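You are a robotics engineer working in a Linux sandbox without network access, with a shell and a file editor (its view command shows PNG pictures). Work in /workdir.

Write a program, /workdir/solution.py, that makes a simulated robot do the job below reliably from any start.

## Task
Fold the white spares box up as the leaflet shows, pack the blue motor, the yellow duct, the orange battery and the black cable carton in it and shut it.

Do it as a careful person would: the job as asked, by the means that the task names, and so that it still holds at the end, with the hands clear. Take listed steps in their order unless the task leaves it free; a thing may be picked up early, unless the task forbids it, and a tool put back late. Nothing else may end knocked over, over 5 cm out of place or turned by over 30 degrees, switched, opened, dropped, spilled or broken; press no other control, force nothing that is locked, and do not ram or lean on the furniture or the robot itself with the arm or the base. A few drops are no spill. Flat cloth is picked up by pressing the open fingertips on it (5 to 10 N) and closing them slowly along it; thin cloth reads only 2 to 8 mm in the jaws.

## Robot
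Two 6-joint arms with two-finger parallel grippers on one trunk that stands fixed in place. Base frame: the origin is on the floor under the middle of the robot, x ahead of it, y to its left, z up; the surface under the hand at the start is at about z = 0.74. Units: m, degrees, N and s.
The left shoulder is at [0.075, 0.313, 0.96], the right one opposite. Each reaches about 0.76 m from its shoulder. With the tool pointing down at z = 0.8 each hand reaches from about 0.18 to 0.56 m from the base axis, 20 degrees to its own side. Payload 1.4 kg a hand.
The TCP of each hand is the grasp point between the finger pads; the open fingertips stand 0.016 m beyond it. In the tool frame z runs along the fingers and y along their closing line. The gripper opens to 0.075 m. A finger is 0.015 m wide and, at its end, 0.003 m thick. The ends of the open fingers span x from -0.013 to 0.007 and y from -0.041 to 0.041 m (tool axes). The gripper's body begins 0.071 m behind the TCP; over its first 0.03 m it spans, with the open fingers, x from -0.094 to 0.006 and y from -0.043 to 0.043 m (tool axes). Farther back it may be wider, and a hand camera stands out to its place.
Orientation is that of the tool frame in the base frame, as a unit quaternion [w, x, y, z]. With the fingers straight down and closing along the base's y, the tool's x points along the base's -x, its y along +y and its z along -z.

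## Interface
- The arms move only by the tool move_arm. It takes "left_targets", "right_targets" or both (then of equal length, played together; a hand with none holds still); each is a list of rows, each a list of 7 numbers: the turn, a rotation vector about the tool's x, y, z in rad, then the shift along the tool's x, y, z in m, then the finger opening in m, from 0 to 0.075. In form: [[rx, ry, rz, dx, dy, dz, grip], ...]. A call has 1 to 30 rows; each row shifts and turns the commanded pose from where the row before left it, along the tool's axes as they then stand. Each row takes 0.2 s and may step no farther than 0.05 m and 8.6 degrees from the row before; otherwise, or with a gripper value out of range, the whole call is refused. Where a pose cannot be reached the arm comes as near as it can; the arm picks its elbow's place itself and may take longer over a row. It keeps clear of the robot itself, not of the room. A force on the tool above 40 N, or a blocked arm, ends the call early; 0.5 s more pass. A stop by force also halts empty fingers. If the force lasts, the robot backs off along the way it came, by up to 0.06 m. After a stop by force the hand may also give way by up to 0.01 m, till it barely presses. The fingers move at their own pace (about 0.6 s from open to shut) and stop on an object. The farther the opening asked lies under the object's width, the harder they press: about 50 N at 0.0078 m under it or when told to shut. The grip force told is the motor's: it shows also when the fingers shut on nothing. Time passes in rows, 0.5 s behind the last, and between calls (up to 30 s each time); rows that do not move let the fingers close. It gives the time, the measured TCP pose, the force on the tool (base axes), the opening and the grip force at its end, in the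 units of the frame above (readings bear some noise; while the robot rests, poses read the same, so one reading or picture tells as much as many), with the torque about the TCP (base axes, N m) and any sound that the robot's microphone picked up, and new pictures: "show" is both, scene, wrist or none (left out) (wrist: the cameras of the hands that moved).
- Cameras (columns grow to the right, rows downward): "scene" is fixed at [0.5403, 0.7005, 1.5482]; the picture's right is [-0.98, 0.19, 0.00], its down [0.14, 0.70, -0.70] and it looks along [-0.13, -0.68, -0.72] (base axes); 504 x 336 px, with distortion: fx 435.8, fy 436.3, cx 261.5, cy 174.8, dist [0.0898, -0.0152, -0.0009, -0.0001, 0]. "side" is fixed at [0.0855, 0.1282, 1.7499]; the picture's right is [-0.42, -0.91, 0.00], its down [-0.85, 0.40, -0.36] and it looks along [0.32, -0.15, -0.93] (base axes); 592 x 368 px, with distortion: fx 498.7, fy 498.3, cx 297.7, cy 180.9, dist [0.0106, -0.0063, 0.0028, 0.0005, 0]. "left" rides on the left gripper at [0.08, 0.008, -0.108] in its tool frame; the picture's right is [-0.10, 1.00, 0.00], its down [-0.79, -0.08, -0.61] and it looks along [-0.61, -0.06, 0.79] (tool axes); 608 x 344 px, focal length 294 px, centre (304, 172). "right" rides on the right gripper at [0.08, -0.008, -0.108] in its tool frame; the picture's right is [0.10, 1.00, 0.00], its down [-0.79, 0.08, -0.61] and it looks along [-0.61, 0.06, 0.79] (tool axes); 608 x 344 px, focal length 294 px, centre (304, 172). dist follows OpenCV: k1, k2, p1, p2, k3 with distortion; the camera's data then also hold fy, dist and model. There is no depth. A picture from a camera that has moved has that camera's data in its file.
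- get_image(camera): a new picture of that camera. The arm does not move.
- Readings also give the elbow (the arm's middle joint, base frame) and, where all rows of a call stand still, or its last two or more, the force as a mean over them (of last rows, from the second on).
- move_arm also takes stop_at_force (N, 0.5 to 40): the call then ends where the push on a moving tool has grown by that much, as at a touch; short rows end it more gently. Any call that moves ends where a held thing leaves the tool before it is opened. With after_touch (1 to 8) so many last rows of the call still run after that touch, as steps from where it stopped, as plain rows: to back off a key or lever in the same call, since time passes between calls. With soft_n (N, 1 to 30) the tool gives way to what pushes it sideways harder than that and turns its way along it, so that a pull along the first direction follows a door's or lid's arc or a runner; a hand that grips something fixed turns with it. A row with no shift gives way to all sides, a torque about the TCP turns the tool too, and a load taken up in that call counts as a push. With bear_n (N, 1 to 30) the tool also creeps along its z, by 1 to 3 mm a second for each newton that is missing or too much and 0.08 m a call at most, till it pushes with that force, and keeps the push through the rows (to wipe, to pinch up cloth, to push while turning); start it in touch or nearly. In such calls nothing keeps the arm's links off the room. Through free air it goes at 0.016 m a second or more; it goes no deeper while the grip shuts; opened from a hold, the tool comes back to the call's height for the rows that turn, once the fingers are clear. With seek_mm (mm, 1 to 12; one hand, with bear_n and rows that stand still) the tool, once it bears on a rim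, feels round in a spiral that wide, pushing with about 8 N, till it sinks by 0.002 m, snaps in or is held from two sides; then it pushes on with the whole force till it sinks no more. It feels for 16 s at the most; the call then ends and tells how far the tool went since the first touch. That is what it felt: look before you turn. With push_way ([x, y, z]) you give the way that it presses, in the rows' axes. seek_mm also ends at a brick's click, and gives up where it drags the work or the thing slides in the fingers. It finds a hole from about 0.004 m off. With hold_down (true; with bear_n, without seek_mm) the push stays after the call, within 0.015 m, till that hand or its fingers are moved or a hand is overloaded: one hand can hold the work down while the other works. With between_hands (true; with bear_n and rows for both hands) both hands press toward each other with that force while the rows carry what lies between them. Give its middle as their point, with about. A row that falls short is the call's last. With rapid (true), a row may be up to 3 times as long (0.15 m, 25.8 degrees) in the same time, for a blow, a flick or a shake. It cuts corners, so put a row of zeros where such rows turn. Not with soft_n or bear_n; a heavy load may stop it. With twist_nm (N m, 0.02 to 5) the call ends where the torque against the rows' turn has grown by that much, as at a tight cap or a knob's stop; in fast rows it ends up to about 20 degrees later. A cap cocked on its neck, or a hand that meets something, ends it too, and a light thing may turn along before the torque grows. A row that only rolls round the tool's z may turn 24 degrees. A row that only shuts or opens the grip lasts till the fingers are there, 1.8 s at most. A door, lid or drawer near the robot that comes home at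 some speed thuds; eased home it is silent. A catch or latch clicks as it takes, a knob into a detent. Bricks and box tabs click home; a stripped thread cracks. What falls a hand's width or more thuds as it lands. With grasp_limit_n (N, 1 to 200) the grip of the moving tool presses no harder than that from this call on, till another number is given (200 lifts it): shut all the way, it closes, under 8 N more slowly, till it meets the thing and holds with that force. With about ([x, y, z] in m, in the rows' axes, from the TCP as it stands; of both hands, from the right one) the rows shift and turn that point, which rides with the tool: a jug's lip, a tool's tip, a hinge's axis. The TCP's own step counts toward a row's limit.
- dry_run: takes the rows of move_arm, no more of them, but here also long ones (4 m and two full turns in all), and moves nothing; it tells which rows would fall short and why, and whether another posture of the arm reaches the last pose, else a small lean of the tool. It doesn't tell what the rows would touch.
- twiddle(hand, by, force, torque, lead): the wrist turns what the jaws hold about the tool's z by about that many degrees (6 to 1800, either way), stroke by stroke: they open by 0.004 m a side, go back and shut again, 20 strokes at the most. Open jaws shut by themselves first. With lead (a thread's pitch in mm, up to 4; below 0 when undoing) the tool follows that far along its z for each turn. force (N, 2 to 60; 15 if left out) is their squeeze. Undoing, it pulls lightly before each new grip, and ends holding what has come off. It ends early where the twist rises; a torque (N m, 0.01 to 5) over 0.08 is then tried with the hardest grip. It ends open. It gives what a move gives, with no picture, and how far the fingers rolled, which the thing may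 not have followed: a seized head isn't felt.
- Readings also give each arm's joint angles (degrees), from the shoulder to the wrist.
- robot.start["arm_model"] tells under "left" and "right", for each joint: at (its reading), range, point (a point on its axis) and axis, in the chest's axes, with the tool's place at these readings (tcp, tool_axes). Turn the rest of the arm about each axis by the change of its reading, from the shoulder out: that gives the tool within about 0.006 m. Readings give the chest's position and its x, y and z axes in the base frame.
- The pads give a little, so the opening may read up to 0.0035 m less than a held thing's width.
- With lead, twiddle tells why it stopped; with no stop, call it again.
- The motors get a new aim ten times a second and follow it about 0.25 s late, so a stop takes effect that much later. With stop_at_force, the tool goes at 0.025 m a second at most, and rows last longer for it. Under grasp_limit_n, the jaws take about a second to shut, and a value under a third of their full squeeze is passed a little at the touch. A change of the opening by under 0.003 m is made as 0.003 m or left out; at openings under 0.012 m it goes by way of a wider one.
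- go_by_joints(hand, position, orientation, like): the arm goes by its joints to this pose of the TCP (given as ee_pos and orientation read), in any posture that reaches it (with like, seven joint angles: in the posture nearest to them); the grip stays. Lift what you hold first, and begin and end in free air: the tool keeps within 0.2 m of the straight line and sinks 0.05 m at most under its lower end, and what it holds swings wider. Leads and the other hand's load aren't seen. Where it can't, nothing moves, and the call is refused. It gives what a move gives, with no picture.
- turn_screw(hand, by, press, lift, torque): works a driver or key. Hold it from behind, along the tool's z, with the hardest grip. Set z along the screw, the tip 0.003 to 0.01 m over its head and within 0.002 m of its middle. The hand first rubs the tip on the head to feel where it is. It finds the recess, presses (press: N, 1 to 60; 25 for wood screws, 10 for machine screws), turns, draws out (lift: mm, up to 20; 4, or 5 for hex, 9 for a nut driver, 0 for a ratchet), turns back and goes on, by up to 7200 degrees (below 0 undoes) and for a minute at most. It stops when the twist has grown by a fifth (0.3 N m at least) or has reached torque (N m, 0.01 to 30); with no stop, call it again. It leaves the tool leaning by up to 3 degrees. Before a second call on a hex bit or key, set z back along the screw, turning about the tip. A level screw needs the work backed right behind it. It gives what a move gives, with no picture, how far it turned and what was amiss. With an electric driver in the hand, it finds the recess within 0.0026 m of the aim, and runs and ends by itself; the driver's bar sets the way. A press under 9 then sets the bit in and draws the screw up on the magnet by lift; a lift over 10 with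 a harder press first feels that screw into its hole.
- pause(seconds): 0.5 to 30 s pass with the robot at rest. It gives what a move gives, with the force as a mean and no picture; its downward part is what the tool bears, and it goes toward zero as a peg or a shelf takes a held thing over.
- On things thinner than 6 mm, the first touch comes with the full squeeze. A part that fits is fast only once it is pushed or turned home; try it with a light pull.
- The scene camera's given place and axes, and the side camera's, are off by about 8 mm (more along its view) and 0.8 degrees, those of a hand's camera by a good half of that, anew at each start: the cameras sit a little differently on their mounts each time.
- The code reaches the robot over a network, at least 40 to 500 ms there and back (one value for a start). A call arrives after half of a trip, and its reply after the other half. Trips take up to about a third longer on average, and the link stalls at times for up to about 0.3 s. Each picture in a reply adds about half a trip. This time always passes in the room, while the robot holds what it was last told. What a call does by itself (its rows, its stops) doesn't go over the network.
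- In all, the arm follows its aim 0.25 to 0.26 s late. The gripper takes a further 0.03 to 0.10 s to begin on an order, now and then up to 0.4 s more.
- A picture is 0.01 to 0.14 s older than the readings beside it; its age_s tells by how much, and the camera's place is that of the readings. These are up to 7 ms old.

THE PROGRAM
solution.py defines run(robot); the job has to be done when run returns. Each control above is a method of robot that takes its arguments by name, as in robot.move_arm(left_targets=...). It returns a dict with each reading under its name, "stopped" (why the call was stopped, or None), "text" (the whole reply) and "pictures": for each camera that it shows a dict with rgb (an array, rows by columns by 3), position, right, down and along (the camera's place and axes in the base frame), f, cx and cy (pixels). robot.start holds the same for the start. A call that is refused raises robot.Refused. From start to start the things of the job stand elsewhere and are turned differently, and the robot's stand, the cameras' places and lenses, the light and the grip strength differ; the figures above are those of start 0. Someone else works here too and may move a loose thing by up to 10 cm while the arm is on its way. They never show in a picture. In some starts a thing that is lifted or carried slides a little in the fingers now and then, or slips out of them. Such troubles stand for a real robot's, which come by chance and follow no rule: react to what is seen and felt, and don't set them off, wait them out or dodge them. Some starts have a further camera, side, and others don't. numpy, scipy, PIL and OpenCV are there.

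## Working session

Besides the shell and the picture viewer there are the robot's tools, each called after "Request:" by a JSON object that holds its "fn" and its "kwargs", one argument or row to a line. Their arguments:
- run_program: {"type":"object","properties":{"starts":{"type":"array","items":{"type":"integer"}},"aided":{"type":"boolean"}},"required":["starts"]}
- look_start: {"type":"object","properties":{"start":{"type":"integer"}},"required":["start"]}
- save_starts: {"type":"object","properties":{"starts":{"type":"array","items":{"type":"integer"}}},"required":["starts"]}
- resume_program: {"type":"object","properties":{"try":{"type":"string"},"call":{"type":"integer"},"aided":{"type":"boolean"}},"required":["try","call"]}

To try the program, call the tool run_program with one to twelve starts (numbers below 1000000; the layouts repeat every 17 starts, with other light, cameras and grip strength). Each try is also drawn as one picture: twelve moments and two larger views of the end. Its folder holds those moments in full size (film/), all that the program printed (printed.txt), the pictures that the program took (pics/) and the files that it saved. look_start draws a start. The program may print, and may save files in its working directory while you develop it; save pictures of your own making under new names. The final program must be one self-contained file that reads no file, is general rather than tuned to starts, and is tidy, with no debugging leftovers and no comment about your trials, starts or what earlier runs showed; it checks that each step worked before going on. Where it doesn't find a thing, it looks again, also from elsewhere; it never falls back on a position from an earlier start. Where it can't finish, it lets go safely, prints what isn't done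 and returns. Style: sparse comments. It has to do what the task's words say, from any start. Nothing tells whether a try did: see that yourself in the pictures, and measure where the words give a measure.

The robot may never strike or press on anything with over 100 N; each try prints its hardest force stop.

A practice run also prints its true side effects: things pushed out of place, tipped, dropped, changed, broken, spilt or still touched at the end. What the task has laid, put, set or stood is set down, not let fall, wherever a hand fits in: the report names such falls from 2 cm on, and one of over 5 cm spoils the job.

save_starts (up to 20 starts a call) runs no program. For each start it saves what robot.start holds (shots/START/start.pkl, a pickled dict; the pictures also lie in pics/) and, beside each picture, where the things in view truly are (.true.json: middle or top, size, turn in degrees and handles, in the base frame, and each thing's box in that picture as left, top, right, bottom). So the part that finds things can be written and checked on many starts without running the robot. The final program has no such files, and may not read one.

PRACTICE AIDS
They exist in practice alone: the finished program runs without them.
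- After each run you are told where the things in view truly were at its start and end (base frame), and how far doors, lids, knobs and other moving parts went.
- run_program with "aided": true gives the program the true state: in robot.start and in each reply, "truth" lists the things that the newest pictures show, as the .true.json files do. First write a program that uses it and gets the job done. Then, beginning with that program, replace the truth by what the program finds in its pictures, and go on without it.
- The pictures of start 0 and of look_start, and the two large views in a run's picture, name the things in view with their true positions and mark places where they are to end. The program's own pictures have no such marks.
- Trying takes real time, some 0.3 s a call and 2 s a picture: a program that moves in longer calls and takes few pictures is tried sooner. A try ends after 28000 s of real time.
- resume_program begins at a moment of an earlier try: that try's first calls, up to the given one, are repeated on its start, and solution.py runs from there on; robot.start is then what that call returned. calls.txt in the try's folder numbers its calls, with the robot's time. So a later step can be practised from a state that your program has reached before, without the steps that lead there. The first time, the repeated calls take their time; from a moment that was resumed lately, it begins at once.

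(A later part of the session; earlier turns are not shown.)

```bash
cd /workdir; cat src/c_box.py; cat dev/dbg.py
```

```text
# ---- the box: x runs along the front wall, y toward the lid, z up from the table ----

CARD = 3.0
Panel = namedtuple('Panel', 'parent hinge out outline')


def whole(half):
    return half + [(-x, y) for x, y in half[::-1]]


def sided(name, parent, hinge, out, outline):
    return {word + name: Panel(parent.format(word), (s * hinge[0], hinge[1]), (s * out[0], out[1]),
                               [(s * x, y) for x, y in outline][::s]) for word, s in (('left ', -1), ('right ', 1))}


PANELS = {
    'base': Panel(None, (0, 0), (0, 0), whole([(101.5, -59.2), (101.5, 59.1)])),
    **sided('side', 'base', (101.5, 0), (1, 0), [(101.5, -56), (143, -56), (143, 56), (101.5, 56)]),
    **sided('front ear', '{}side', (122, -56), (0, -1), [(104.5, -56), (104.5, -109), (131, -109), (141, -90), (141, -56)]),
    **sided('back ear', '{}side', (122, 56), (0, 1), [(141, 56), (141, 83), (130.5, 103), (105, 103), (105, 56)]),
    'front wall': Panel('base', (0, -59.2), (0, -1), whole([(103, -100.1), (103, -59.2)])),
    'wall top': Panel('front wall', (0, -100.1), (0, -1), whole([(98, -106.9), (98.5, -100.1)])),
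    'inner wall': Panel('wall top', (0, -106.9), (0, -1),
                        whole([(38.5, -146), (40.5, -149.5), (71, -149.5), (73, -146), (96, -146), (98, -106.9)])),
    'back wall': Panel('base', (0, 59.1), (0, 1), whole([(102, 59.1), (102, 100.2)])),
    'lid': Panel('back wall', (0, 100.2), (0, 1), whole([(97, 100.2), (97, 208.3)])),
    **sided('wing', 'lid', (97, 154), (1, 0), [(97, 106.5), (103, 108), (110, 112.5), (119.5, 123), (130, 142), (130, 188), (97, 202)]),
    'flap': Panel('lid', (0, 208.3), (0, 1), whole([(91.5, 208.3), (80, 240.5)])),
}


NAMES = list(PANELS)
SIDES, WINGS = ['left side', 'right side'], ['left wing', 'right wing']
FRONT_EARS, BACK_EARS = ['left front ear', 'right front ear'], ['left back ear', 'right back ear']
FRONT, TOP = ['front wall', 'wall top', 'inner wall'], ['back wall', 'lid', 'flap']


def flat_map():
    """Which panel lies at each half millimetre of the flat blank."""
    cells = np.full((1000, 1000), -1, np.int16)
    for k, panel in enumerate(PANELS.values()):
        cv2.fillPoly(cells, [np.int32(np.round(2 * np.array(panel.outline) + 500))], k)
    return cells


FLAT = flat_map()


def panel_at(points):
    cells = np.clip(np.nan_to_num(2 * points[..., :2] + 500.5), 0, 999).astype(int)
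    return FLAT[cells[..., 1], cells[..., 0]]


def rims():
    """Points round every panel, with their panel and their outward normal."""
    rows = []
    for k, panel in enumerate(PANELS.values()):
        corners = np.c_[panel.outline, np.zeros(len(panel.outline))]
        sense = np.sign(np.cross(corners, np.roll(corners, -1, 0))[:, 2].sum())
        for a, b in zip(corners, np.roll(corners, -1, 0)):
            count = int(np.linalg.norm(b - a) / 5)
            rows += [(k, a + (b - a) * (i + 0.5) / count, sense * np.cross(unit(b - a), Z)) for i in range(count)]
    return map(np.array, zip(*rows))


RIM_PANEL, RIM, RIM_OUT = rims()
RIM_CUT = panel_at(RIM + 0.8 * RIM_OUT) < 0
EXTENT = np.array([(np.min(p.outline, 0), np.max(p.outline, 0)) for p in PANELS.values()])


class Box:
    def __init__(self, pose, angles=()):
        self.pose = pose
        self.angles = {name: 0.0 for name in NAMES[1:]} | dict(angles)
        sheets = {'base': pose}
        for name, angle in self.angles.items():
            parent, hinge, (x, y), _ = PANELS[name]
            sheets[name] = sheets[parent] @ turn((y, -x, 0), angle, (*hinge, CARD / 2))
        self.sheets = np.array(list(sheets.values()))

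    def bent(self, angles):
        return Box(self.pose, self.angles | angles)

    def moved(self, pose):
        return Box(pose, self.angles)

    def crease(self, name):
        """A panel's frame in the middle of its crease: x along the crease, y out along the panel, z to its inner face."""
        _, hinge, (x, y), _ = PANELS[name]
        return self.sheets[NAMES.index(name)] @ frame(np.array([[y, x, 0], [-x, y, 0], [0, 0, 1]]), (*hinge, CARD / 2))

    def hinge(self, name):
        """The same, were the panel not bent."""
        return self.crease(name) @ turn(X, -self.angles[name])

    def placed(self, panels, points):
        """Where points of the flat blank lie now."""
        return np.einsum('nij,nj->ni', self.sheets[panels, :3, :3], points) + self.sheets[panels, :3, 3]

    def local(self, points):
        """The points as each panel sees them, in the frame of the flat blank."""
        return (np.atleast_2d(points) - self.sheets[:, None, :3, 3]) @ self.sheets[:, :3, :3]

    def hits(self, eye, points):
        """For each panel and point: at which share of the way the line of sight meets the panel."""
        start, end = self.local(eye), self.local(points)
        share = (CARD * (start[..., 2] > 0) - start[..., 2]) / (end[..., 2] - start[..., 2] + 1e-9)
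        met = panel_at(start + share[..., None] * (end - start)) == np.arange(len(NAMES))[:, None]
        return np.where(met & (share > 0), share, np.inf)

    def distance(self, points, without=()):
        local = self.local(points)
        beside = np.maximum(EXTENT[:, :1] - local[..., :2], local[..., :2] - EXTENT[:, 1:]).clip(0)
        squares = (beside ** 2).sum(2) + (local[..., 2] - CARD / 2) ** 2
        return np.sqrt(squares[[name not in without for name in NAMES]].min(0)) - CARD / 2

    def rim(self):
        return self.placed(RIM_PANEL, RIM)


def spot(x, y, yaw=0):
    return shift(x, y, TABLE) @ turn(Z, yaw)


def where(pose):
    return np.array([*pose[:2, 3], heading(pose[:3, 0])])

import pickle, os, sys, glob, time as _time
np.set_printoptions(precision=1, suppress=True, linewidth=200)
PARTS_ = ['left side', 'right side', 'left front ear', 'right front ear', 'left back ear', 'right back ear', 'front wall', 'wall top', 'inner wall', 'back wall', 'lid', 'left lid wing', 'right lid wing', 'lid flap']
MINE = {p: p.replace('lid wing', 'wing').replace('lid flap', 'flap') for p in PARTS_}
SHORT = dict(zip(MINE.values(), 'LS RS LF RF LB RB FW WT IW BW LID LW RW FL'.split()))
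TRUTH = {}; WHY = []; SCORES = {}; ROUGH = {}; STEPS = []; DBG = dict(calls=0, log=None, cheat=False)
def log(*a):
    if DBG['log'] is None: DBG['log'] = open('log.txt', 'w', buffering=1)
    print(*a, file=DBG['log'])
_print = print
def print(*a, file=None, **k):
    _print(*a, file=file, **k)
    if file is None: log('>>', *a)
def note(reply):
    for t in reply.get('truth') or []: TRUTH[t['name']] = dict(t, when=reply['time'])
def debug(rig):
    r = rig.reply; note(r)
    for line in r['text'].splitlines():
        if any(w in line for w in ('sound', 'heard', 'short by', 'thud')): log('  !', r['time'], line[:160])
    if r['stopped']: log("  ! stopped", r['time'], r["stopped"][:120])
def angles():
    return {MINE[p]: TRUTH['white spares box ' + p]['now'] for p in PARTS_ if 'white spares box ' + p in TRUTH}
def true_box():
    b = TRUTH['white spares box']
    return Box(spot(b['centre'][0] * 1000, b['centre'][1] * 1000, b['yaw']), angles())
def pack_views(views):
    return [(v.name, v.picture, [(q, g) for h, q, g in v.arms]) for v in views]
def fmt(v):
    if isinstance(v, Hand): return v.name
    if isinstance(v, (tuple, list)): return '(' + ' '.join(map(fmt, v)) + ')'
    if isinstance(v, (float, np.floating)): return f'{v:.2f}' if abs(v) <= 1 else f'{v:.1f}'
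    return str(v)
def NOTE(rig, label, *values):
    if not rig.rehearsing: log(' ', rig.reply['time'], label, *map(fmt, values))
def PRESSED(rig, presses):
    if not rig.rehearsing: NOTE(rig, 'pressed', *[h.touch() - w.pose[:3, 3] for h, w in presses.items()])
class _P(pickle.Pickler):
    def persistent_id(s, o):
        if o is DBG.get('robot'): return 'robot'
        if isinstance(o, type) and globals().get(o.__name__) is o and o.__name__ in ('Rig', 'Hand', 'Way', 'Box', 'Room', 'Part', 'View'): return o.__name__
class _U(pickle.Unpickler):
    def persistent_load(s, k): return DBG.get('robot') if k == 'robot' else globals()[k]
def save(name, thing):
    with open(name, 'wb') as f: _P(f).dump(thing)
def load(name):
    with open(name, 'rb') as f: return _U(f).load()
def key(r): return '%07.1f_%d' % (r['time'], round(1e4 * sum(r['left_ee_pos']) + 3e4 * sum(r['right_ee_pos'])))
def SURVEY(rig, views):
    save('survey.pkl', dict(start=rig.robot.start, views=pack_views(views), truth=TRUTH))
def MARK(rig):
    if rig.stage:
        save(f'state_{key(rig.reply)}.pkl', (rig, TRUTH))
        if DBG.get('stage') != rig.stage: log('==', rig.reply['time'], 'stage', rig.stage, JOB[rig.stage].what, '| cpu', round(_time.process_time()))
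        if rig.stage == 1 and 'white spares box' in TRUTH and DBG.get('stage') != 1:
            DBG['gauge'] = rig.gauge = rig.box.pose @ inv(true_box().pose)
            log('  box', where(rig.box.pose), 'off', where(rig.box.pose) - where(true_box().pose), 'near/right', rig.room.near, rig.room.right, SCORES)
            for n, p in rig.parts.items():
                if n in TRUTH: log('  ', n, where(p.pose), 'off', p.pose[:2, 3] - at(rig.gauge, 1000 * np.array(TRUTH[n]['centre']))[:2], 0 if p.round else round(wrap(where(p.pose)[2] - TRUTH[n]['yaw'], 180)))
        DBG['stage'] = rig.stage
        if rig.stage >= DBG.get('stop', 99): raise SystemExit
def RESUMED(robot):
    DBG['robot'] = robot; note(robot.start)
    if robot.start['time'] > 0:
        rig, truth = load(min(sorted(glob.glob('/workdir/runs/*/state_*_*.pkl'))[::-1], key=lambda f: np.abs(np.array(f[:-4].split('_')[-2:], float) - np.array(key(robot.start).split('_'), float)) @ (20, 1))); TRUTH.update(truth); DBG['stage'] = -1; rig.fixed = getattr(rig, 'fixed', ROLLED if rig.stage > 5 else ())
    else:
        rig = Rig(robot); rig.reply = robot.start
    return rig
def LOOKED(rig, views, guess, box, share):
    t = rig.reply['time']
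    for v in views: note(dict(truth=getattr(v, 'truth', None), time=t))
    rig.swept = []
    save('look_%07.1f.pkl' % t, (rig, pack_views(views), guess, box, TRUTH))
    text = f'  {t} look {where(box.pose)} share {share:.2f}'
    if 'white spares box' in TRUTH and hasattr(rig, 'gauge'):
        true = true_box(); true = true.moved(rig.gauge @ true.pose); a = angles()
        fresh = lambda n: any(TRUTH.get('white spares box ' + p, {}).get('when', -9) >= t - 0.1 for p in PARTS_ if MINE[p] == n)
        text += f' off {where(inv(true.pose) @ box.pose)} ' + ' '.join(f'{SHORT[n]} {box.angles[n]:.0f}/{a.get(n, np.nan):.0f}' + '?' * (not fresh(n)) for n in box.angles if n in rig.doubt or abs(box.angles[n] - a.get(n, 0)) > 3)
        if DBG['cheat'] and (np.abs(where(inv(true.pose) @ box.pose)).max() > 4 or any(fresh(n) and abs(box.angles[n] - a[n]) > 4 for n in a)):
            box = (true if np.abs(where(inv(true.pose) @ box.pose)).max() > 4 else box).bent(box.angles | {n: a[n] for n in a if fresh(n)}); text += ' CHEAT'
    else:
        text += ' ' + ' '.join(f'{SHORT[n]} {box.angles[n]:.0f}' for n in box.angles if n in rig.doubt or abs(box.angles[n] - guess.angles[n]) > 3)
    log(text)
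    return box
def PEEKED(rig, views):
    t = rig.reply['time']; rig.swept = []
    save('peek_%07.1f.pkl' % t, (rig, pack_views(views), rig.box, rig.box, TRUTH))
    if 'white spares box' in TRUTH and hasattr(rig, 'gauge'):
        off = where(inv(rig.gauge @ true_box().pose) @ rig.box.pose)
        if np.abs(off).max() > 4: log('  ', t, 'PEEK box off', off)
_view = Rig.view
def _view_with_truth(self, name, picture=None):
    if picture is None:
        r = self.robot.get_image(camera=name); note(dict(r, time=self.reply['time'])); picture = r['pictures'][name]
    return _view(self, name, picture)
Rig.view = _view_with_truth
_run = run
def run(robot):
    try: _run(robot)
    except SystemExit: print('debug stop')
    except Exception:
        import traceback; log(traceback.format_exc()); raise
_debug, _send = debug, Rig.send
def debug(rig):
    _debug(rig)
    if DBG.get('trace'):
        a = angles(); b = TRUTH['white spares box']
        log('     ', rig.reply['time'], [round(1000 * v) for v in b['centre']], b['yaw'], b['tilt'], *[f'{SHORT[n]}={a[n]:.1f}' for n in NAMES if n in a and SHORT[n] in DBG['trace'].split() and TRUTH['white spares box ' + next(p for p in PARTS_ if MINE[p] == n)]['when'] == rig.reply['time']], *[h.push() for h in rig.hands if h.name in DBG['trace']])
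def _split_send(self, steps, jolts=0, **options):
    n = DBG.get('split') or 10 ** 6
    for i in range(0, len(steps), n): _send(self, steps[i:i + n], jolts, **options)
Rig.send = _split_send
_MARK = MARK
def MARK(rig):
    _MARK(rig); DBG['marks'] = DBG.get('marks', 0) + 1
    if DBG['marks'] > DBG.get('most', 999): raise SystemExit
```

```bash
cd /workdir; cat src/d_eye.py src/e_room.py
```

```text
# ---- seeing ----

CELL = 4
GRID = np.stack([*np.meshgrid(np.arange(80, 920, CELL), np.arange(-620, 620, CELL), indexing='ij')], -1)


def cell(points):
    """Row and column of the table's grid under the points."""
    index = np.round((np.asarray(points)[..., :2] - GRID[0, 0]) / CELL).astype(int)
    return tuple(np.moveaxis(np.clip(index, 0, np.array(GRID.shape[:2]) - 1), -1, 0))


def lens(picture):
    return frame(np.array([picture[k] for k in ('right', 'down', 'along')]).T, 1000 * np.array(picture['position']))


class View:
    """One picture; eye is the pose of its camera."""

    def __init__(self, name, picture, eye):
        self.name, self.picture, self.eye = name, picture, eye
        self.rgb = np.asarray(picture['rgb'], np.float32)
        self.white = self.rgb.min(2)
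        self.focal = np.array([picture['f'], picture.get('fy', picture['f'])])
        self.hidden = np.zeros(self.white.shape, np.float32)

    def pixels(self, points, eye=None):
        x, y, z = np.moveaxis(at(inv(self.eye if eye is None else eye), points), -1, 0)
        x, y = x / np.maximum(z, 1e-3), y / np.maximum(z, 1e-3)
        k1, k2, p1, p2, k3 = self.picture.get('dist', np.zeros(5))
        r = np.minimum(x * x + y * y, 1.2)
        gain = 1 + r * (k1 + r * (k2 + r * k3)) + 2 * (p1 * y + p2 * x)
        uv = np.stack([x * gain + p2 * r, y * gain + p1 * r], -1) * self.focal + [self.picture['cx'], self.picture['cy']]
        return np.where(z[..., None] > 15, uv.clip(-9e3, 9e3) - 0.5, -1e4)

    def hide(self, more=()):
        """Masks the robot and more clusters of balls."""
        self.hidden[:] = 0
        for balls in [part for hand, q, gap in self.arms for part in hand.body(q, gap)[:2 if hand is self.hand else 7]] + [PLATE, *more]:
            uv = self.pixels(balls[:, None, :3] + (1.1 * balls[:, None, 3:] + 3) * AROUND).reshape(-1, 2)
            if (uv[:, 0] > -1e4).sum() > 2:
                cv2.fillConvexPoly(self.hidden, cv2.convexHull(np.int32(uv[uv[:, 0] > -1e4])), 1)

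    def sample(self, image, uv):
        return map_coordinates(image, [uv[..., 1], uv[..., 0]], order=1, cval=np.nan)

    def open(self, uv):
        return self.sample(self.hidden, uv) == 0

    def from_above(self, height=0):
        """The picture laid on the table's grid, with NaN where it shows nothing of it."""
        uv = np.float32(self.pixels(np.dstack([GRID, np.full(GRID.shape[:2], TABLE + height)])))
        return np.where(self.open(uv)[..., None], cv2.remap(self.rgb, uv, None, cv2.INTER_LINEAR), np.nan)


AROUND = np.array([unit(np.array(v) - 1) for v in np.ndindex(3, 3, 3)])
Edges = namedtuple('Edges', 'panels points uv normals')


def edges(view, box):
    """Where the picture should step from white card to a cut edge or to the table."""
    eye = view.eye[:3, 3]
    upper = (box.local(eye)[RIM_PANEL, 0, 2] > CARD / 2)[:, None]
    near, far = RIM + CARD * Z * upper, RIM + CARD * Z * ~upper
    points = box.placed(RIM_PANEL, near)
    ray = points - eye
    reach = np.linalg.norm(ray, axis=1)
    across = np.cross(box.placed(RIM_PANEL, near + np.cross(Z, RIM_OUT)) - points, ray)
    across *= np.sign((across * (box.placed(RIM_PANEL, near + RIM_OUT) - points)).sum(1))[:, None]
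    across *= (reach / view.focal[0] / (np.linalg.norm(across, axis=1) + 1e-9))[:, None]
    strip = ((box.placed(RIM_PANEL, far) - points) * across).sum(1) / ((across ** 2).sum(1) + 1e-9)
    inner, outer = (box.hits(eye, points + across * s[:, None]) for s in (np.full(len(RIM), -1.5), strip.clip(0) + 1.5))
    others = np.where(np.arange(len(NAMES))[:, None] == RIM_PANEL, np.inf, np.minimum(inner, outer))
    free = others.min(0) > 1 - 5 / reach
    inner, outer, dark = np.isfinite(inner.min(0)), np.isfinite(outer.min(0)), RIM_CUT & (strip > 0.9)
    first, second = free & inner & (dark | ~outer), free & dark & outer
    panels, flat = np.r_[RIM_PANEL[first], RIM_PANEL[second]], np.r_[near[first], far[second]]
    points, along = box.placed(panels, flat), np.cross(Z, np.r_[RIM_OUT[first], RIM_OUT[second]])
    uv = view.pixels(points)
    normals = (view.pixels(box.placed(panels, flat + along)) - uv)[:, ::-1] * [1, -1]
    normals *= np.sign((normals * (view.pixels(points + np.r_[across[first], -across[second]]) - uv)).sum(1))[:, None]
    normals /= np.linalg.norm(normals, axis=1)[:, None] + 1e-9
    seen = view.open(uv + 3 * normals) & view.open(uv - 3 * normals) & normals.any(1)
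    return Edges(panels[seen], flat[seen], uv[seen], normals[seen])


def steps(view, found, radius):
    """The fall in brightness across each edge, at offsets up to radius, and these offsets."""
    offsets = np.arange(-radius - 1, radius + 1.1, 0.5)
    line = view.sample(view.white, found.uv[:, None] + offsets[:, None] * found.normals[:, None])
    inside, outside = line[:, :-4], line[:, 4:]
    lit = np.clip(3 * inside / np.nanmax(np.c_[line, np.ones(len(line))], 1)[:, None] - 1.4, 0, 1)
    return np.nan_to_num(lit * (inside - outside) / (inside + 20)), offsets[2:-2]


def support(view, box, radius=1.5):
    """How well the picture bears out each edge, from -1 to 1."""
    found = edges(view, box)
    return found.panels, np.clip(steps(view, found, radius)[0].max(1, initial=0) / 0.1 - 1, -1, 1)


def match(view, box, radius):
    """The edges, moved to where the picture has them."""
    found = edges(view, box)
    fall, offsets = steps(view, found, radius + 1)
    best = offsets[(fall * (1 - 0.5 * np.abs(offsets) / (radius + 2))).argmax(1)][:, None]
    peak = np.where(np.abs(offsets - best) < 1.6, fall, 0)
    weight = (peak - 0.4 * peak.max(1)[:, None]).clip(0) + 1e-9
    moved = found._replace(uv=found.uv + found.normals * ((weight @ offsets) / weight.sum(1))[:, None])
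    return Edges(*(column[peak.max(1) > 0.08] for column in moved))


def refine(views, model, x, sigma, radii, extra=tuple):
    """Fits x, which is expected within sigma of zero; model(x) gives the box and the cameras' poses."""
    for radius in radii:
        box, eyes = model(x)
        for view, eye in zip(views, eyes):
            view.eye = eye
        found = [match(view, box, radius) for view in views]

        def misses(x):
            box, eyes = model(x)
            return np.concatenate([((view.pixels(box.placed(e.panels, e.points), eye) - e.uv) * e.normals).sum(1)
                                   for view, eye, e in zip(views, eyes, found)] + [extra(), x / sigma])

        miss = misses(x)
        J = np.array([(misses(x + 0.01 * row) - miss) / 0.01 for row in np.diag(sigma)]).T
        count, step, weight = sum(len(e.uv) for e in found), np.zeros(len(x)), np.ones(len(miss))
        for slack in radius * np.array([1, 0.6, 0.4, 0.3, 0.25, 0.25]):
            weight[:count] = 0.3 / (1 + ((miss + J @ step)[:count] / slack) ** 2) / max(slack, 0.6) ** 2
            information = J.T @ (J * weight[:, None])
            step = -np.linalg.solve(information, J.T @ (weight * miss))
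        x = x + step * sigma
    for view, eye in zip(views, model(x)[1]):
        view.eye = eye
    return x, sigma * np.sqrt(np.diag(np.linalg.inv(information)))


def search(views, box, yaws):
    """For each turn the place where the box fits the pictures best, the likeliest first."""
    maps, rough = [], []
    for view in views:
        white = view.from_above(CARD).min(2)
        table, card = np.nanpercentile(white[30:140, 80:240], [35, 93])
        maps.append(np.float32(np.nan_to_num(np.clip(4 * (white - table) / (card - table + 1) - 1.6, -1, 1))))
    for yaw in yaws:
        turned, score = box.moved(spot(*box.pose[:2, 3], yaw)), 0
        for view, white in zip(views, maps):
            rim, eye, shape = turned.rim(), view.eye[:3, 3], np.zeros((161, 161), np.float32)
            rim = eye + (rim - eye) * (eye[2] - TABLE - CARD) / (eye[2] - rim[:, 2:])
            for k in range(len(NAMES)):
                corners = (rim[RIM_PANEL == k, :2] - box.pose[:2, 3])[:, ::-1] / CELL + 80
                cv2.fillConvexPoly(shape, cv2.convexHull(np.int32(corners.round())), 1)
            halo = cv2.dilate(shape, np.ones((9, 9))) - shape
            score = score + cv2.filter2D(white, -1, shape / shape.sum() - halo / halo.sum(), borderType=cv2.BORDER_CONSTANT)
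        score = np.where((np.abs(GRID - (400, 0)) < (230, 280)).all(2), score, -9)
        rough.append((score.max(), *GRID.reshape(-1, 2)[score.argmax()], yaw))
    return [box.moved(spot(*place)) for _, *place in sorted(rough, reverse=True)]


# ---- the table and what stands on it ----

FLOOR = np.dstack([GRID, np.full(GRID.shape[:2], TABLE)])


def middle_of(values, axis):
    return np.ma.median(np.ma.masked_invalid(values), axis).filled(np.nan)


def apart_from(thing):
    return thing.distance(FLOOR.reshape(-1, 3)).reshape(GRID.shape[:2])


def table_edge(lines, places):
    """The innermost place at which the pictures change colour along a whole line."""
    steps = np.log(lines[:, 2:] / lines[:, :-2])
    step = np.where(np.isfinite(steps[..., 0]).sum(2) > 30, np.abs(middle_of(steps, 2)).sum(2), np.nan)
    step = np.nan_to_num(middle_of(step, 0))
    return places[max(find_peaks(step, prominence=0.15)[0], default=-1) + 1]


class Room:
    def __init__(self, views, box, parts=()):
        for view in views:
            view.hide([part.balls() for part in parts])
        blank = apart_from(box)
        maps = np.array([view.from_above() + 8 for view in views])
        names = np.array([view.name for view in views])
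        self.greys = {name: middle_of(maps[names == name][:, np.abs(blank - 35) < 25].reshape(-1, 3), 0) for name in set(names)}
        maps /= np.array([self.greys[name] for name in names])[:, None, None]
        maps[:, blank < 8] = np.nan
        self.near = table_edge(maps[:, 10:80, 85:255], GRID[10:80, 0, 0])
        self.right = table_edge(maps[:, 45:130, 10:105].swapaxes(1, 2), GRID[0, 10:105, 1])
        plain = (np.abs(np.log(maps.mean(3)) + 0.1) < 0.4) & (maps.max(3) < 1.13 * maps.min(3))
        seen = np.isfinite(maps[..., 0])
        self.bare = np.any([cv2.erode(np.uint8(p | ~s), np.ones((3, 3))) & s for p, s in zip(plain, seen)], 0) | (blank < 14)
        for part in parts:
            self.bare |= apart_from(part) < 16
        filled = ~self.bare & (seen.any(0) | (GRID[..., 0] > 560)) & self.bears(FLOOR)
        filled = cv2.morphologyEx(np.uint8(filled), cv2.MORPH_OPEN, np.ones((3, 3)))
        filled |= np.maximum.accumulate(cv2.morphologyEx(filled, cv2.MORPH_OPEN, np.ones((1, 55))) & (GRID[..., 0] > 480), 0)
        self.apart = CELL * (cv2.distanceTransform(1 - filled, cv2.DIST_L2, 5) - cv2.distanceTransform(filled, cv2.DIST_L2, 5))

    def bears(self, points, spare=8):
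        return (points[..., 0] > self.near + spare) & (points[..., 1] > self.right + spare)

    def distance(self, points):
        """Things are taken to be steep hills on their footprints."""
        beside, height = self.apart[cell(points)], points[:, 2] - TABLE
        return np.max([beside, (1.8 * beside + height - 20) / 2.06, height - 280], 0)


Kind = namedtuple('Kind', 'size layers tint berth')  # layers: height and inset; tint: log of red and blue over green
KINDS = {'black cable carton': Kind((68, 28, 18), [(0, 0), (18, 0)], None, (17, 6, 90)),
         'orange battery': Kind((68, 20, 20), [(0, 4), (4, 0.5), (16, 0.5), (20, 4)], (0.8, -0.8), (-20, 6, 90)),
         'yellow duct': Kind((48, 48, 26), [(0, -2), (2, -2), (26, 2)], (0.2, -1.3), (66, 2, 0)),
         'blue motor': Kind((50, 50, 28), [(0, 0), (28, 0)], (-0.55, 0.45), (-65, 2, 0))}


class Part:
    """A thing to pack; its frame lies under its middle, x along its length."""

    def __init__(self, name, pose):
        self.name, self.pose = name, pose
        self.size = np.array(KINDS[name].size, float)
        self.round = self.size[0] == self.size[1]

    def points(self):
        angles = np.arange(0, 360, 15)
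        ring = np.c_[cos(angles), sin(angles)] if self.round else np.array([(-1, -1), (-1, 1), (1, -1), (1, 1)])
        return at(self.pose, np.vstack([np.c_[ring * (self.size[:2] / 2 - inset), np.full(len(ring), z)]
                                        for z, inset in KINDS[self.name].layers]))

    def balls(self):
        length, width, height = self.size
        points = [(x * (length - width) / 2, 0, height / 2) for x in (-1, 0, 1)]
        return np.c_[at(self.pose, points), np.full(3, width / 2 + 2)]

    def distance(self, points):
        local = np.abs(at(inv(self.pose), points) - Z * self.size / 2)
        if self.round:
            local[:, 0], local[:, 1] = np.hypot(local[:, 0], local[:, 1]), 0
        return np.linalg.norm((local - self.size / 2).clip(0), axis=1)


def tinted(view, grey, name):
    """How much each pixel has the part's colour, from 0 to 1, or NaN where the robot is."""
    rgb = (view.rgb + 8) / grey
    hue, tint = np.log(rgb[..., ::2] / rgb[..., 1:2]), KINDS[name].tint
    if tint is None:
        share = ((0.78 - rgb.max(2)) / 0.28).clip(0, 1) * (2 - 7 * np.linalg.norm(hue, axis=2)).clip(0, 1)
    else:
        along, across = np.moveaxis(hue @ np.array([tint, (-tint[1], tint[0])]).T / np.dot(tint, tint), 2, 0)
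        share = (2 * along - 0.3).clip(0, 1) * (2 - 4.5 * np.abs(across) / (np.abs(along) + 0.05)).clip(0, 1)
    size = int(np.clip(5 * view.focal[0] / (view.eye[2, 3] - TABLE), 2, 8)) * 2 + 1
    share = cv2.morphologyEx(cv2.medianBlur(np.float32(share), 3), cv2.MORPH_CLOSE, np.ones((size, size)))
    return np.where(view.hidden > 0, np.nan, share)


def likeness(views, images, part, reach):
    """How sharply the part's colour ends at its outline, from 0 to 1."""
    points, total, weight = part.points(), 0, 1e-3
    for view, image in zip(views, images):
        uv = view.pixels(points)
        scale = view.focal[0] / np.linalg.norm(points.mean(0) - view.eye[:3, 3])
        ring = cv2.convexHull(np.float32(uv))[:, 0]
        if len(ring) > 2 and uv.min() > -500:
            ring = np.r_[ring, ring[:1]]
            length = np.r_[0, np.cumsum(np.linalg.norm(np.diff(ring, axis=0), axis=1))]
            ring = np.array([np.interp(np.linspace(0, length[-1], 49), length, column) for column in ring.T]).T
            normals = np.diff(ring, axis=0)[:, ::-1] * [1, -1] * 48 / length[-1]
            offsets = max(reach * scale, 1.5) * np.array([-1, -0.4, 0.4, 1])
            fall = view.sample(image, (ring[1:] + ring[:-1])[:, None] / 2 + offsets[:, None] * normals[:, None]) @ [1, 1, -1, -1]
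            total += scale * np.nansum(fall) / 96
            weight += scale * (0.9 * np.isfinite(fall).mean() + 0.1 * np.isfinite(fall).any())
    return total / weight


def find_part(rig, views, name):
    """The part as the pictures show it, or None; it is sought where it was, then all over the table."""
    images = [tinted(view, rig.room.greys[view.name], name) for view in views]

    def fitted(x, y, yaw, floor):
        part = lambda v: Part(name, shift(0, 0, floor) @ spot(*v))
        v = np.array([x, y, yaw], float)
        for reach in (7, 2.5):
            v = minimize(lambda v: -likeness(views, images, part(v), reach), v, method='Nelder-Mead',
                         options=dict(initial_simplex=v + reach * np.r_[np.eye(3), [np.zeros(3)]], xatol=0.3, fatol=0.01)).x
        return likeness(views, images, part(v), 4), part(v)

    found = []
    if name in rig.parts:
        found.append(fitted(*where(rig.parts[name].pose), rig.parts[name].pose[2, 3] - TABLE))
    if not found or found[0][0] < 0.5:
        shares = np.array([view.sample(image, view.pixels(FLOOR + 12 * Z)) for view, image in zip(views, images)])
        votes = np.float32(np.nansum(shares, 0) / (np.isfinite(shares).sum(0) + 0.5))
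        round_it = FLOOR[:25, :25].reshape(-1, 3)
        stencils = [Part(name, spot(*GRID[12, 12], yaw)).distance(round_it).reshape(25, 25) for yaw in range(0, 180, 15)]
        fits = np.array([cv2.filter2D(votes, -1, (d < 1) / (d < 1).sum() - (np.abs(d - 10) < 5) / (np.abs(d - 10) < 5).sum()) for d in stencils])
        fits *= rig.room.bears(FLOOR, 0) & (GRID[..., 0] < 760) & (np.abs(GRID[..., 1]) < 520)
        for other in rig.parts.values():
            fits *= (other.name == name) | (apart_from(other) > 3)
        for _ in range(3):
            k, *index = np.unravel_index(fits.argmax(), fits.shape)
            found.append(fitted(*GRID[tuple(index)], 15 * k, 0))
            fits *= np.linalg.norm(GRID - GRID[tuple(index)], axis=2) > 50
            if found[-1][0] > 0.48:
                break
    score, part = max(found, key=lambda pair: pair[0])
    SCORES[name] = [round(s, 2) for s, _ in found]
    return part if score > 0.35 else None
```

```bash
cd /workdir; cat src/f_survey.py; cat src/h_job.py
```

```text
# ---- finding the blank, and learning from it where the cameras and the fingertips truly lie ----

HAND_ERROR = np.array([1, 1, 1, 3.5, 1.2, 2, 12, 10, 6, 0.3, 0.4, 0.1, 4, 4, 5, 0.5, 0.5, 0.5])
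EYE_ERROR = np.array([8, 8, 12, 0.8, 0.8, 0.8])
PEEPS = [(-40, 90, 190, -30, 20, 0), (0, 150, 120, 0, 10, -30), (20, 70, 130, -80, 10, 0), (-30, 10, 150, -60, 30, 15),
         (-10, 80, 120, 50, 0, -10), (30, 130, 110, -100, 30, 0), (-20, -20, 130, -15, 5, -10), (50, 60, 170, -20, 30, 0)]


def slid(box, x):
    return box.moved(box.pose @ shift(x[0], x[1], 0) @ turn(Z, x[2]))


def find_blank(views):
    """The flat blank as each fixed camera has it, if any shows it."""
    found = []
    for view in views:
        for box in search([view], Box(spot(400, 0)), range(0, 360, 5))[:3]:
            x, _ = refine([view], lambda x: (slid(box, x), [view.eye]), np.zeros(3), np.array([10., 10, 5]), (6, 4, 2))
            found.append((support(view, slid(box, x))[1].sum(), slid(box, x)))
    score, box = max(found, key=lambda pair: pair[0])
    return box if score > 110 else None


def fingertips(views):
    """The pixels of the two open fingertips, which stand still in the hand's pictures."""
    bright = cv2.GaussianBlur(np.max([view.rgb.max(2) for view in views], axis=0), (0, 0), 0.6)
    tips = []
    for u, v in views[0].pixels(at(views[0].hand.pose(views[0].q), OPEN_TIPS)).astype(int):
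        window = cv2.resize(bright[v - 30:v + 40, u - 35:u + 35], None, fx=8, fy=8)
        dark = window < (np.percentile(window[-150:], 10) + np.median(window[:100])) / 2
        labels = cv2.connectedComponents(np.uint8(dark))[1]
        rows, columns = np.nonzero(labels == np.bincount(labels[-1][dark[-1]], minlength=2).argmax())
        end = (rows > rows.min() + 8) & (rows < rows.min() + 32)
        tips.append(((columns[end].mean() + 0.5) / 8 + u - 35.5, rows.min() / 8 + v - 30.5))
    return np.array(tips)


OPEN_TIPS = np.array([(9.5, -39, 0), (9.5, 39, 0)])


def lined_up(view, box):
    """The camera's pose, tilted and panned so that the blank lies near its edges in the picture."""
    found = edges(view, box)
    shifts = np.array(list(np.ndindex(21, 21))) * 5. - 50
    uv = found.uv + shifts[:, None]
    inside, outside = (view.sample(view.white, uv + s * found.normals) for s in (-5, 5))
    u, v = shifts[np.nan_to_num((inside - outside) / (inside + 20)).clip(-0.2, 0.3).sum(1).argmax()]
    return view.eye @ turn(np.array([v, -u, 0]) / view.focal[0], np.degrees(1))


def calibrate(rig, views, blank):
    told, shares = dict(rig.eyes), {rig.left: slice(3, 21), rig.right: slice(21, 39)}
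    own = {hand: [view for view in views if view.hand is hand] for hand in rig.hands}
    tips = {hand: fingertips(own[hand]) for hand in rig.hands}

    def model(x):
        for hand, share in shares.items():
            hand.correct(x[share])
        rig.eyes = {name: eye @ nudge(error) for (name, eye), error in zip(told.items(), x[39:].reshape(-1, 6))}
        return slid(blank, x), [view.hand.eye(view.q) if view.hand else rig.eyes[view.name] for view in used]

    def tip_misses():
        return np.ravel([2 * (own[hand][0].pixels(OPEN_TIPS, hand.camera) - tips[hand]) for hand in rig.hands])

    sigma = np.r_[20, 20, 3, HAND_ERROR, HAND_ERROR, np.tile(EYE_ERROR, len(told))]
    used = [view for view in views if not view.hand]
    x, _ = refine(used, model, np.zeros(len(sigma)), sigma, (14, 10, 6, 3, 2), tip_misses)
    box = slid(blank, x)
    for hand, share in shares.items():
        for view in own[hand]:
            start = lined_up(view, box)
            refine([view], lambda e: (box, [start @ nudge(e)]), np.zeros(6), np.array([15., 15, 15, 3, 3, 3]), (16, 10, 6, 3))
        weights = [max(support(view, box)[1].sum(), 0) / 100 for view in own[hand]]

        def off(errors):
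            hand.correct(errors)
            gone = [inv(view.eye) @ hand.eye(view.q) for view in own[hand]]
            return np.r_[np.ravel([w * np.r_[T[:3, 3] / 4, spin(T)] for T, w in zip(gone, weights)]), errors / HAND_ERROR / 2]

        x[share] = least_squares(off, np.zeros(18), loss='cauchy').x
    used = views
    x, _ = refine(used, model, x, sigma, (8, 5, 3, 2, 2), tip_misses)
    rig.box = slid(blank, x)
    for hand in rig.hands:
        hand.goal = Way(hand.pose(), hand.grip)
    for view in views:
        view.hide()
    return x


def wide(hand):
    return Way(tool((240, 480 * hand.side, 950), 0, 10), 75)


def survey(rig):
    views = [rig.view(name, rig.robot.start['pictures'][name]) for name in rig.eyes]
    for out in (0, 110):
        rig.travel({h: shift(0, out * h.side, 0) @ wide(h).pose for h in rig.hands})
        views += [rig.view(name) for name in rig.eyes]
        blank = find_blank(views)
        if blank:
            break
    rig.expect(blank, 'the flat box is not to be seen')
    middle = np.clip(at(blank.pose, (0, 45, 0)), (330, -60, TABLE), (410, 60, TABLE))
    for hand in rig.hands:
        for x, y, z, yaw, lean, roll in PEEPS:
            pose = tool(middle + (x, y * hand.side, z), yaw * hand.side, lean, roll * hand.side)
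            rig.travel({hand: Way(hand.pose(hand.nearest(pose)), 75), rig.other(hand): wide(rig.other(hand))})
            rig.pause(0.5)
            views.append(rig.view(hand.name))
        views += [rig.view(name) for name in rig.eyes]
    SURVEY(rig, views)
    calibrate(rig, views, blank)
    rig.room = Room(views, rig.box)
    for name in reversed(KINDS):
        rig.parts[name] = find_part(rig, views, name) or seek(rig, name)
    rig.room = Room(views, rig.box, rig.parts.values())


def seek(rig, name):
    """Looks for a part from more places."""
    for x, y in ((330, 300), (330, -300), (460, 250), (460, -250), (300, 120), (300, -120), (280, 420), (280, -420)):
        hand = rig.left if y > 0 else rig.right
        rig.travel({hand: hand.pose(hand.nearest(tool((x, y, TABLE + 210), 0, 10))), rig.other(hand): wide(rig.other(hand))})
        rig.pause(0.5)
        part = find_part(rig, [rig.view(camera) for camera in (*rig.eyes, hand.name)], name)
        if part:
            return part
    raise Trouble(f'the {name} is not to be seen')


# ---- seeing how the box stands ----

SPANS = {'side': (0, 110), 'ear': (-60, 120), 'wall': (0, 100), 'top': (0, 90), 'lid': (-5, 100), 'wing': (0, 110), 'flap': (-30, 110)}
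SPRUNG = [(52, 52, 65), (51, 36, 55), (38, 12, 55)]
LOOKOUTS = [(-60, 230, 165, -25, 15, -12), (-90, 280, 200, -30, 15, -12), (-90, 340, 240, -35, 20, -15), (-90, 420, 240, -45, 25, -15)]


def lookout(rig, hand):
    for x, y, z, yaw, lean, roll in LOOKOUTS:
        place = (np.clip(rig.box.pose[0, 3] + x, 285, 380), y * hand.side + rig.box.pose[1, 3].clip(-40, 40), TABLE + z)
        q = hand.nearest(tool(place, yaw * hand.side, lean, roll * hand.side))
        if rig.clearance({hand: (q, 0), rig.other(hand): (rig.other(hand).joints(wide(rig.other(hand)).pose), 0)}) > 40:
            break
    return Way(hand.pose(q), 0)


def credit(views, box):
    """For each panel, how many of its edges the pictures bear out, less those that they gainsay, and how many they show."""
    panels, marks = map(np.concatenate, zip(*(support(view, box, 2) for view in views)))
    return np.bincount(panels, marks, len(NAMES)), np.bincount(panels, minlength=len(NAMES))


def fitted_box(rig, views, box, radii):
    """The box, moved and bent to fit the pictures."""
    eyes = [view.hand.eye(view.q) if view.hand else rig.eyes[view.name] for view in views]
    loose = [8 if name in rig.doubt else 0.1 if name in rig.fixed else 1.5 for name in box.angles]
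    sigma = np.r_[12, 12, 4, loose, np.tile([0.5, 0.5, 0.5, 0.1, 0.1, 0.1], len(views))]

    def model(x):
        bent = box.bent({name: angle + more for (name, angle), more in zip(box.angles.items(), x[3:])})
        return slid(bent, x), [eye @ nudge(error) for eye, error in zip(eyes, x[17:].reshape(-1, 6))]

    return model(refine(views, model, np.zeros(len(sigma)), sigma, radii)[0])[0]


def sighted(rig, views, guess):
    """The box that fits the pictures best, beginning from a guess, and the share of its edges that they bear out."""
    box = fitted_box(rig, views, guess, (9, 5, 3))
    for name in rig.doubt:
        marks, counts = credit(views, box)
        if marks[NAMES.index(name)] < 0.75 * counts[NAMES.index(name)] + 2:
            bent = [box.bent({name: angle}) for angle in range(*SPANS[name.split()[-1]], 5)]
            best = max(bent, key=lambda box: credit(views, box)[0].sum())
            box = max(box, fitted_box(rig, views, best, (5, 3)), key=lambda box: credit(views, box)[0].sum())
    box = fitted_box(rig, views, box, (2,))
    marks, counts = credit(views, box)
    return box, marks.sum() / (counts.sum() + 20)


def seen_box(rig, views, guess):
    """The same from more guesses: a lid may have sprung back, and the box may have been moved."""
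    guesses = [guess] + [guess.bent(dict(zip(TOP, angles))) for angles in SPRUNG if 'lid' in rig.doubt and guess.angles['lid'] > 40]
    found = [sighted(rig, views, guess) for guess in guesses]
    for guess in guesses:
        if max(share for _, share in found) < 0.6:
            found += [sighted(rig, views, rough) for rough in search(views, guess, where(guess.pose)[2] + np.arange(-60, 61, 5))[:2]]
    return max(found, key=lambda pair: pair[1])


def approach(rig, ends):
    """Takes hands to where their work begins, and sees that nobody has moved the box meanwhile."""
    rig.travel(ends)
    if not rig.rehearsing:
        views = [rig.view(name) for name in (*rig.eyes, *(hand.name for hand in ends))]
        PEEKED(rig, views)


def look(rig):
    if rig.rehearsing:
        rig.doubt = ()
        return
    rig.travel({hand: lookout(rig, hand) for hand in rig.hands})
    rig.pause(0.5)
    views = [rig.view(name) for name in (*rig.eyes, 'left', 'right')]
    guess = rig.box
    box, share = seen_box(rig, views, guess)
    box = LOOKED(rig, views, guess, box, share)
    rig.box, rig.doubt = box, ()
    for name in rig.parts:
        rig.parts[name] = find_part(rig, views, name) or rig.parts[name]
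    return views


# ---- carrying the parts ----

def sight(rig, hand, name):
    if rig.rehearsing:
        return rig.parts[name]
    rig.pause(0.5)
    part = find_part(rig, [rig.view(camera) for camera in (*rig.eyes, hand.name)], name)
    rig.parts[name] = part or seek(rig, name)
    rig.expect(part, f'the {name} is not where it was')
    return part


def fit_in(rig, hand):
    """Rehearses whether the fingers and their load fit between the box's walls and what is packed."""
    if rig.rehearsing:
        balls = np.vstack([*hand.body()[:2], np.c_[at(hand.pose(), hand.load[:, :3]), hand.load[:, 3]]])
        balls = balls[balls[:, 2] > TABLE + 12]
        things = [rig.box, *(Part(name, rig.box.pose @ pose) for name, pose in rig.packed.items())]
        rig.need(0.3 + min((thing.distance(balls[:, :3]) - balls[:, 3]).min() for thing in things) / 5, 'the fingers would not fit')


def pick(rig, name, hand, yaw, lean):
    was = rig.parts[name]
    width = was.size[1]
    grip = tool(at(was.pose, 7 * Z), yaw, lean)
    rig.travel({hand: up(grip @ shift(0, 0, -35), 35, min(width + 36, 75)), rig.other(hand): wide(rig.other(hand))})
    part = sight(rig, hand, name)
    moved = where(part.pose) - where(was.pose)
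    rig.expect(np.hypot(*moved[:2]) < 15 and (part.round or abs(wrap(moved[2], 180)) < 12), f'the {name} has moved')
    grip = shift(*moved[:2], 0) @ grip
    rig.held = name
    close_in(rig, hand, up(grip, 30))
    rig.move({hand: [grip]}, 100)
    fit_in(rig, hand)
    rig.squeeze(hand, width - 7)
    rig.expect(-4.5 < hand.gap - width < 5, f'the fingers missed the {name}')
    points = Part(name, inv(tool(7 * Z, 0, lean))).points()
    hand.load = np.c_[points, np.zeros(len(points))]
    return grip


def boxed(rig, pose):
    return (np.abs(at(inv(rig.box.pose), pose[:3, 3])[:2]) < (95, 52)).all()


def put(rig, hand, name, end):
    """Carries a part low and sets it down; in the box, round ones are then drawn clear of where the wings come down."""
    inside = boxed(rig, end)
    lift(rig, hand, height=56 if inside or boxed(rig, hand.goal.pose) else 25)
    rig.travel({hand: up(end, 56 if inside else 25)})
    rig.settle(hand)
    rig.expect(hand.gap > hand.grip + 2, f'the {name} has slipped out')
    rig.move({hand: [up(end, 8)]}, 80)
    rig.move({hand: [Way(end, None, -1.5 * Z)]}, 30)
    NOTE(rig, 'down', (hand.pose() - end)[:3, 3], hand.gap)
    rig.expect((hand.pose() - end)[2, 3] < 8, f'something is under the {name}')
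    fit_in(rig, hand)
    if inside and rig.parts[name].round:
        rig.move({hand: [Way(shift(6 * unit((rig.box.pose - end)[:3, 3] * (1, 1, 0))) @ end, None, -0.5 * Z)]}, 30)
    rig.move({hand: [hand.goal._replace(grip=KINDS[name].size[1] + 9)]}, 30)
    hand.load = np.zeros((0, 4))
    lift(rig, hand)


def carry(rig, name, hand, yaw, lean, target):
    start = pick(rig, name, hand, yaw, lean)
    try:
        put(rig, hand, name, target @ tool(7 * Z, 0, lean))
    except Trouble:
        if len(hand.load) and hand.gap > hand.grip + 2 and not rig.rehearsing:
            put(rig, hand, name, start)
        raise
    rig.parts[name], rig.held = Part(name, target), None


def takes(rig, name, leans):
    """Hands and angles with which a part can be picked up; the jaws turn a bar that lies askew between them."""
    part = rig.parts[name]
    for lean in leans:
        for hand in sorted(rig.hands, key=lambda h: -h.side * part.pose[1, 3]):
            ahead = heading(part.pose[:3, 3] - hand.shoulder)
            along = ahead + wrap(where(part.pose)[2] - ahead, 180)
            yaws = ([ahead + a for a in (0, 25, -25, 50, -50, 80, -80)] if part.round else
                    [a + b for b in (0, 15, -15, 30, -30) for a in (along, along + 180)])
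            how = rig.choose(pick, [(name, hand, yaw, lean) for yaw in yaws])
            if how:
                yield how


def pack(rig, name):
    x, y, yaw = KINDS[name].berth
    ends, turns = ((x, -x), (0, 180, 20, -20, 160, 200)) if rig.parts[name].round else ((x,), (0, 180))
    berths = [rig.box.pose @ shift(x, y, CARD) @ turn(Z, yaw + more) for more in turns for x in ends]
    rig.do(carry, ((*take, berth) for take in takes(rig, name, (10, 0, 20)) for berth in berths))
    part = sight(rig, min(rig.hands, key=lambda h: abs(h.goal.pose[1, 3])), name)
    pose = inv(rig.box.pose) @ part.pose
    NOTE(rig, 'packed', where(pose))
    rig.expect(boxed(rig, part.pose), f'the {name} is not in the box')
    rig.packed[name] = pose
    del rig.parts[name]


def park(rig, name, balls):
    """Sets a part down on bare table, clear of the balls; tells whether it could."""
    part, clear = rig.parts[name], np.ones(GRID.shape[:2], np.uint8)
    for ball, square in zip(balls, (balls[:, 3] + 12) ** 2 - (balls[:, 2] - TABLE - part.size[2]).clip(0) ** 2):
        if square > 0:
            cv2.circle(clear, tuple(map(int, cell(ball)[::-1])), round(np.sqrt(square) / CELL), 0, -1)
    spare = np.min([CELL * cv2.distanceTransform(clear, cv2.DIST_L2, 5), rig.room.apart - 15, apart_from(rig.box) - 10]
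                   + [apart_from(other) - 20 for other in rig.parts.values() if other is not part], 0) - part.size[0] / 2
    free = rig.room.bare & rig.room.bears(FLOOR, 15 + part.size[0] / 2) & (spare > 5)

    def ways():
        for take in takes(rig, name, (10, 0, 20, 30, -20, 40, 48, -30)):
            hand, places = take[1], GRID[::4, ::4][free[::4, ::4]]
            reach = np.linalg.norm(places - hand.shoulder[:2], axis=1)
            cost = np.abs(reach - 340) + 0.6 * np.linalg.norm(places - part.pose[:2, 3], axis=1) - 4 * spare[cell(places)].clip(0, 20)
            for place in places[np.argsort(cost + 1e4 * (reach > 470))][:min(25, (reach <= 470).sum())]:
                yield *take, spot(*place, heading(place - hand.shoulder[:2]))

    how = rig.choose(carry, ways())
    if how:
        carry(rig, *how)
    return bool(how)


# ---- the job ----

TRIES = 12
Step = namedtuple('Step', 'what done skill homes')


def stations(rig, homes):
    """Places for the box about those that suit a step, the nearest first."""
    now = where(rig.box.pose)
    offsets = (np.array(list(np.ndindex(9, 5, 5))) - (4, 2, 2)) * (22, 28, 10)
    places = np.vstack([home + offsets for home in homes])
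    cost = np.linalg.norm(np.tile(offsets, (len(homes), 1)) * (1, 1, 2.5), axis=1)
    cost += 0.3 * np.linalg.norm(np.c_[places[:, :2] - now[:2], 2.5 * wrap(places[:, 2] - now[2])], axis=1)
    return [spot(*place) for place in places[np.argsort(cost)]]


def advance(rig, step):
    """Does a step where the box stands, or moves the box toward a place where it can be done."""
    def there(rig, station):
        stand(rig, station)
        step.skill(rig)

    yaw = where(rig.box.pose)[2]
    here = any(abs(wrap(home[2] - yaw)) < 32 for home in step.homes) and rig.rehearse(step.skill)[0]
    places = stations(rig, step.homes) if here < 0.35 else []
    for _ in range(4):
        how = rig.choose(there, [(place,) for place in places])
        if how is None or rig.rehearse(there, *how)[0] < here + 0.15:
            break
        move = mover(rig, *how)
        if move:
            NOTE(rig, 'move to', where(how[0]), move[0].__name__, move[1][1:])
            move[0](rig, *move[1])
            return look(rig)
        places = [place for place in places if np.abs(place - how[0])[:2, 3].max() > 25]
    if not here:
        raise Cramped(f'there is no room to {step.what}')
    NOTE(rig, step.what, here)
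    step.skill(rig)


def fold_in_thought(rig):
    rig.parts = {}
    for step in FOLDING[max(rig.stage - 1, 0):]:
        for _ in range(6):
            if step.homes and not step.done(rig):
                advance(rig, step)


def make_room(rig):
    """Parks the parts that would be in the way of the folding, or lie too far off to be packed."""
    balls = np.vstack([np.zeros((1, 4)), *rig.rehearse(fold_in_thought)[1]])
    awkward = [name for name, part in rig.parts.items()
               if (part.distance(balls[:, :3]) - balls[:, 3]).min() < 10 or not any(takes(rig, name, (10, 0, 20)))]
    NOTE(rig, 'awkward', awkward)
    for name in 2 * awkward:
        if name in awkward and park(rig, name, balls):
            NOTE(rig, 'parked', name, where(rig.parts[name].pose))
            awkward.remove(name)
    rig.tidy = True


def bent(least, *names):
    return lambda rig: min(rig.box.angles[name] for name in names) >= least


ACROSS, ALONG = [(392, 10, -90), (392, 10, 90)], [(390, -10, 0)]
FOLDING = [
    Step('make room', lambda rig: rig.tidy, make_room, None),
    Step('raise the sides', bent(88, *SIDES), fold_sides, ACROSS),
    *(Step(f'fold in the ears of the {side}', bent(85, *ears(side)), lambda rig, side=side: rig.do(fold_ears, [(side, 0), (side, 15), (side, 28)]),
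           ACROSS) for side in SIDES),
    Step('roll in the front wall', bent(80, 'front wall'), fold_front, ALONG),
    Step('raise the lid', bent(22, 'back wall'), raise_lid, ALONG),
    Step('fold the left wing', bent(85, WINGS[0]), lambda rig: rig.do(fold_wing, [(WINGS[0], a) for a in (24, 30, 18)]), [(436, -55, 0)]),
    Step('fold the right wing', bent(85, WINGS[1]), lambda rig: rig.do(fold_wing, [(WINGS[1], a) for a in (30, 24, 36)]), [(365, -30, 32)]),
    Step('fold the flap', bent(40, 'flap'), lambda rig: rig.do(fold_flap, [(35,), (25,), (45,)]), [(380, 0, -15)])]
JOB = [
    Step('find the box and the parts', lambda rig: len(rig.parts) == len(KINDS), survey, None),
    *FOLDING,
    *(Step(f'pack the {name}', lambda rig, name=name: name in rig.packed, partial(pack, name=name), [(385, 30, -75)]) for name in KINDS),
    Step('shut the lid', bent(82, 'back wall', 'lid'), shut_lid, [(390, -10, 20)])]


def let_go(rig):
    """Eases off, opens the fingers and draws both hands back."""
    for hand in sorted(rig.hands, key=lambda h: h.goal.force[2], reverse=True):
        pose, grip = hand.pose(), min(hand.gap + 14 * (hand.gap > hand.grip + 0.5), 75)
        back = pose @ shift(0, 0, -40)
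        for way in (Way(pose), Way(pose, grip), back, up(back, 40).pose):
            with suppress(Trouble):
                if pose[2, 3] < TABLE + 160:
                    rig.move({hand: [way if isinstance(way, Way) else hand.pose(hand.nearest(way))]}, 100)
        hand.load = np.zeros((0, 4))
    rig.held = None


def finish(rig, step):
    """Works at a step till it is seen to be done; tells whether it is."""
    trouble = None
    for _ in range(TRIES):
        try:
            if trouble and rig.stage:
                look(rig)
                if isinstance(trouble, Cramped):
                    make_room(rig)
            MARK(rig)
            if step.done(rig):
                return True
            trouble = None
            advance(rig, step) if step.homes else step.skill(rig)
        except Trouble as error:
            trouble = error
            print(f'Trying to {step.what}: {trouble}.')
            let_go(rig)
    return False


def run(robot):
    rig = RESUMED(robot)
    while rig.stage < len(JOB) and finish(rig, JOB[rig.stage]):
        rig.stage += 1
    with suppress(Trouble):
        rig.travel({hand: wide(hand) for hand in rig.hands})
    undone = [step.what for step in JOB[rig.stage:]]
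    print('Not done: ' + ', '.join(undone) + '.' if undone else 'The box is folded, packed and shut.')
```

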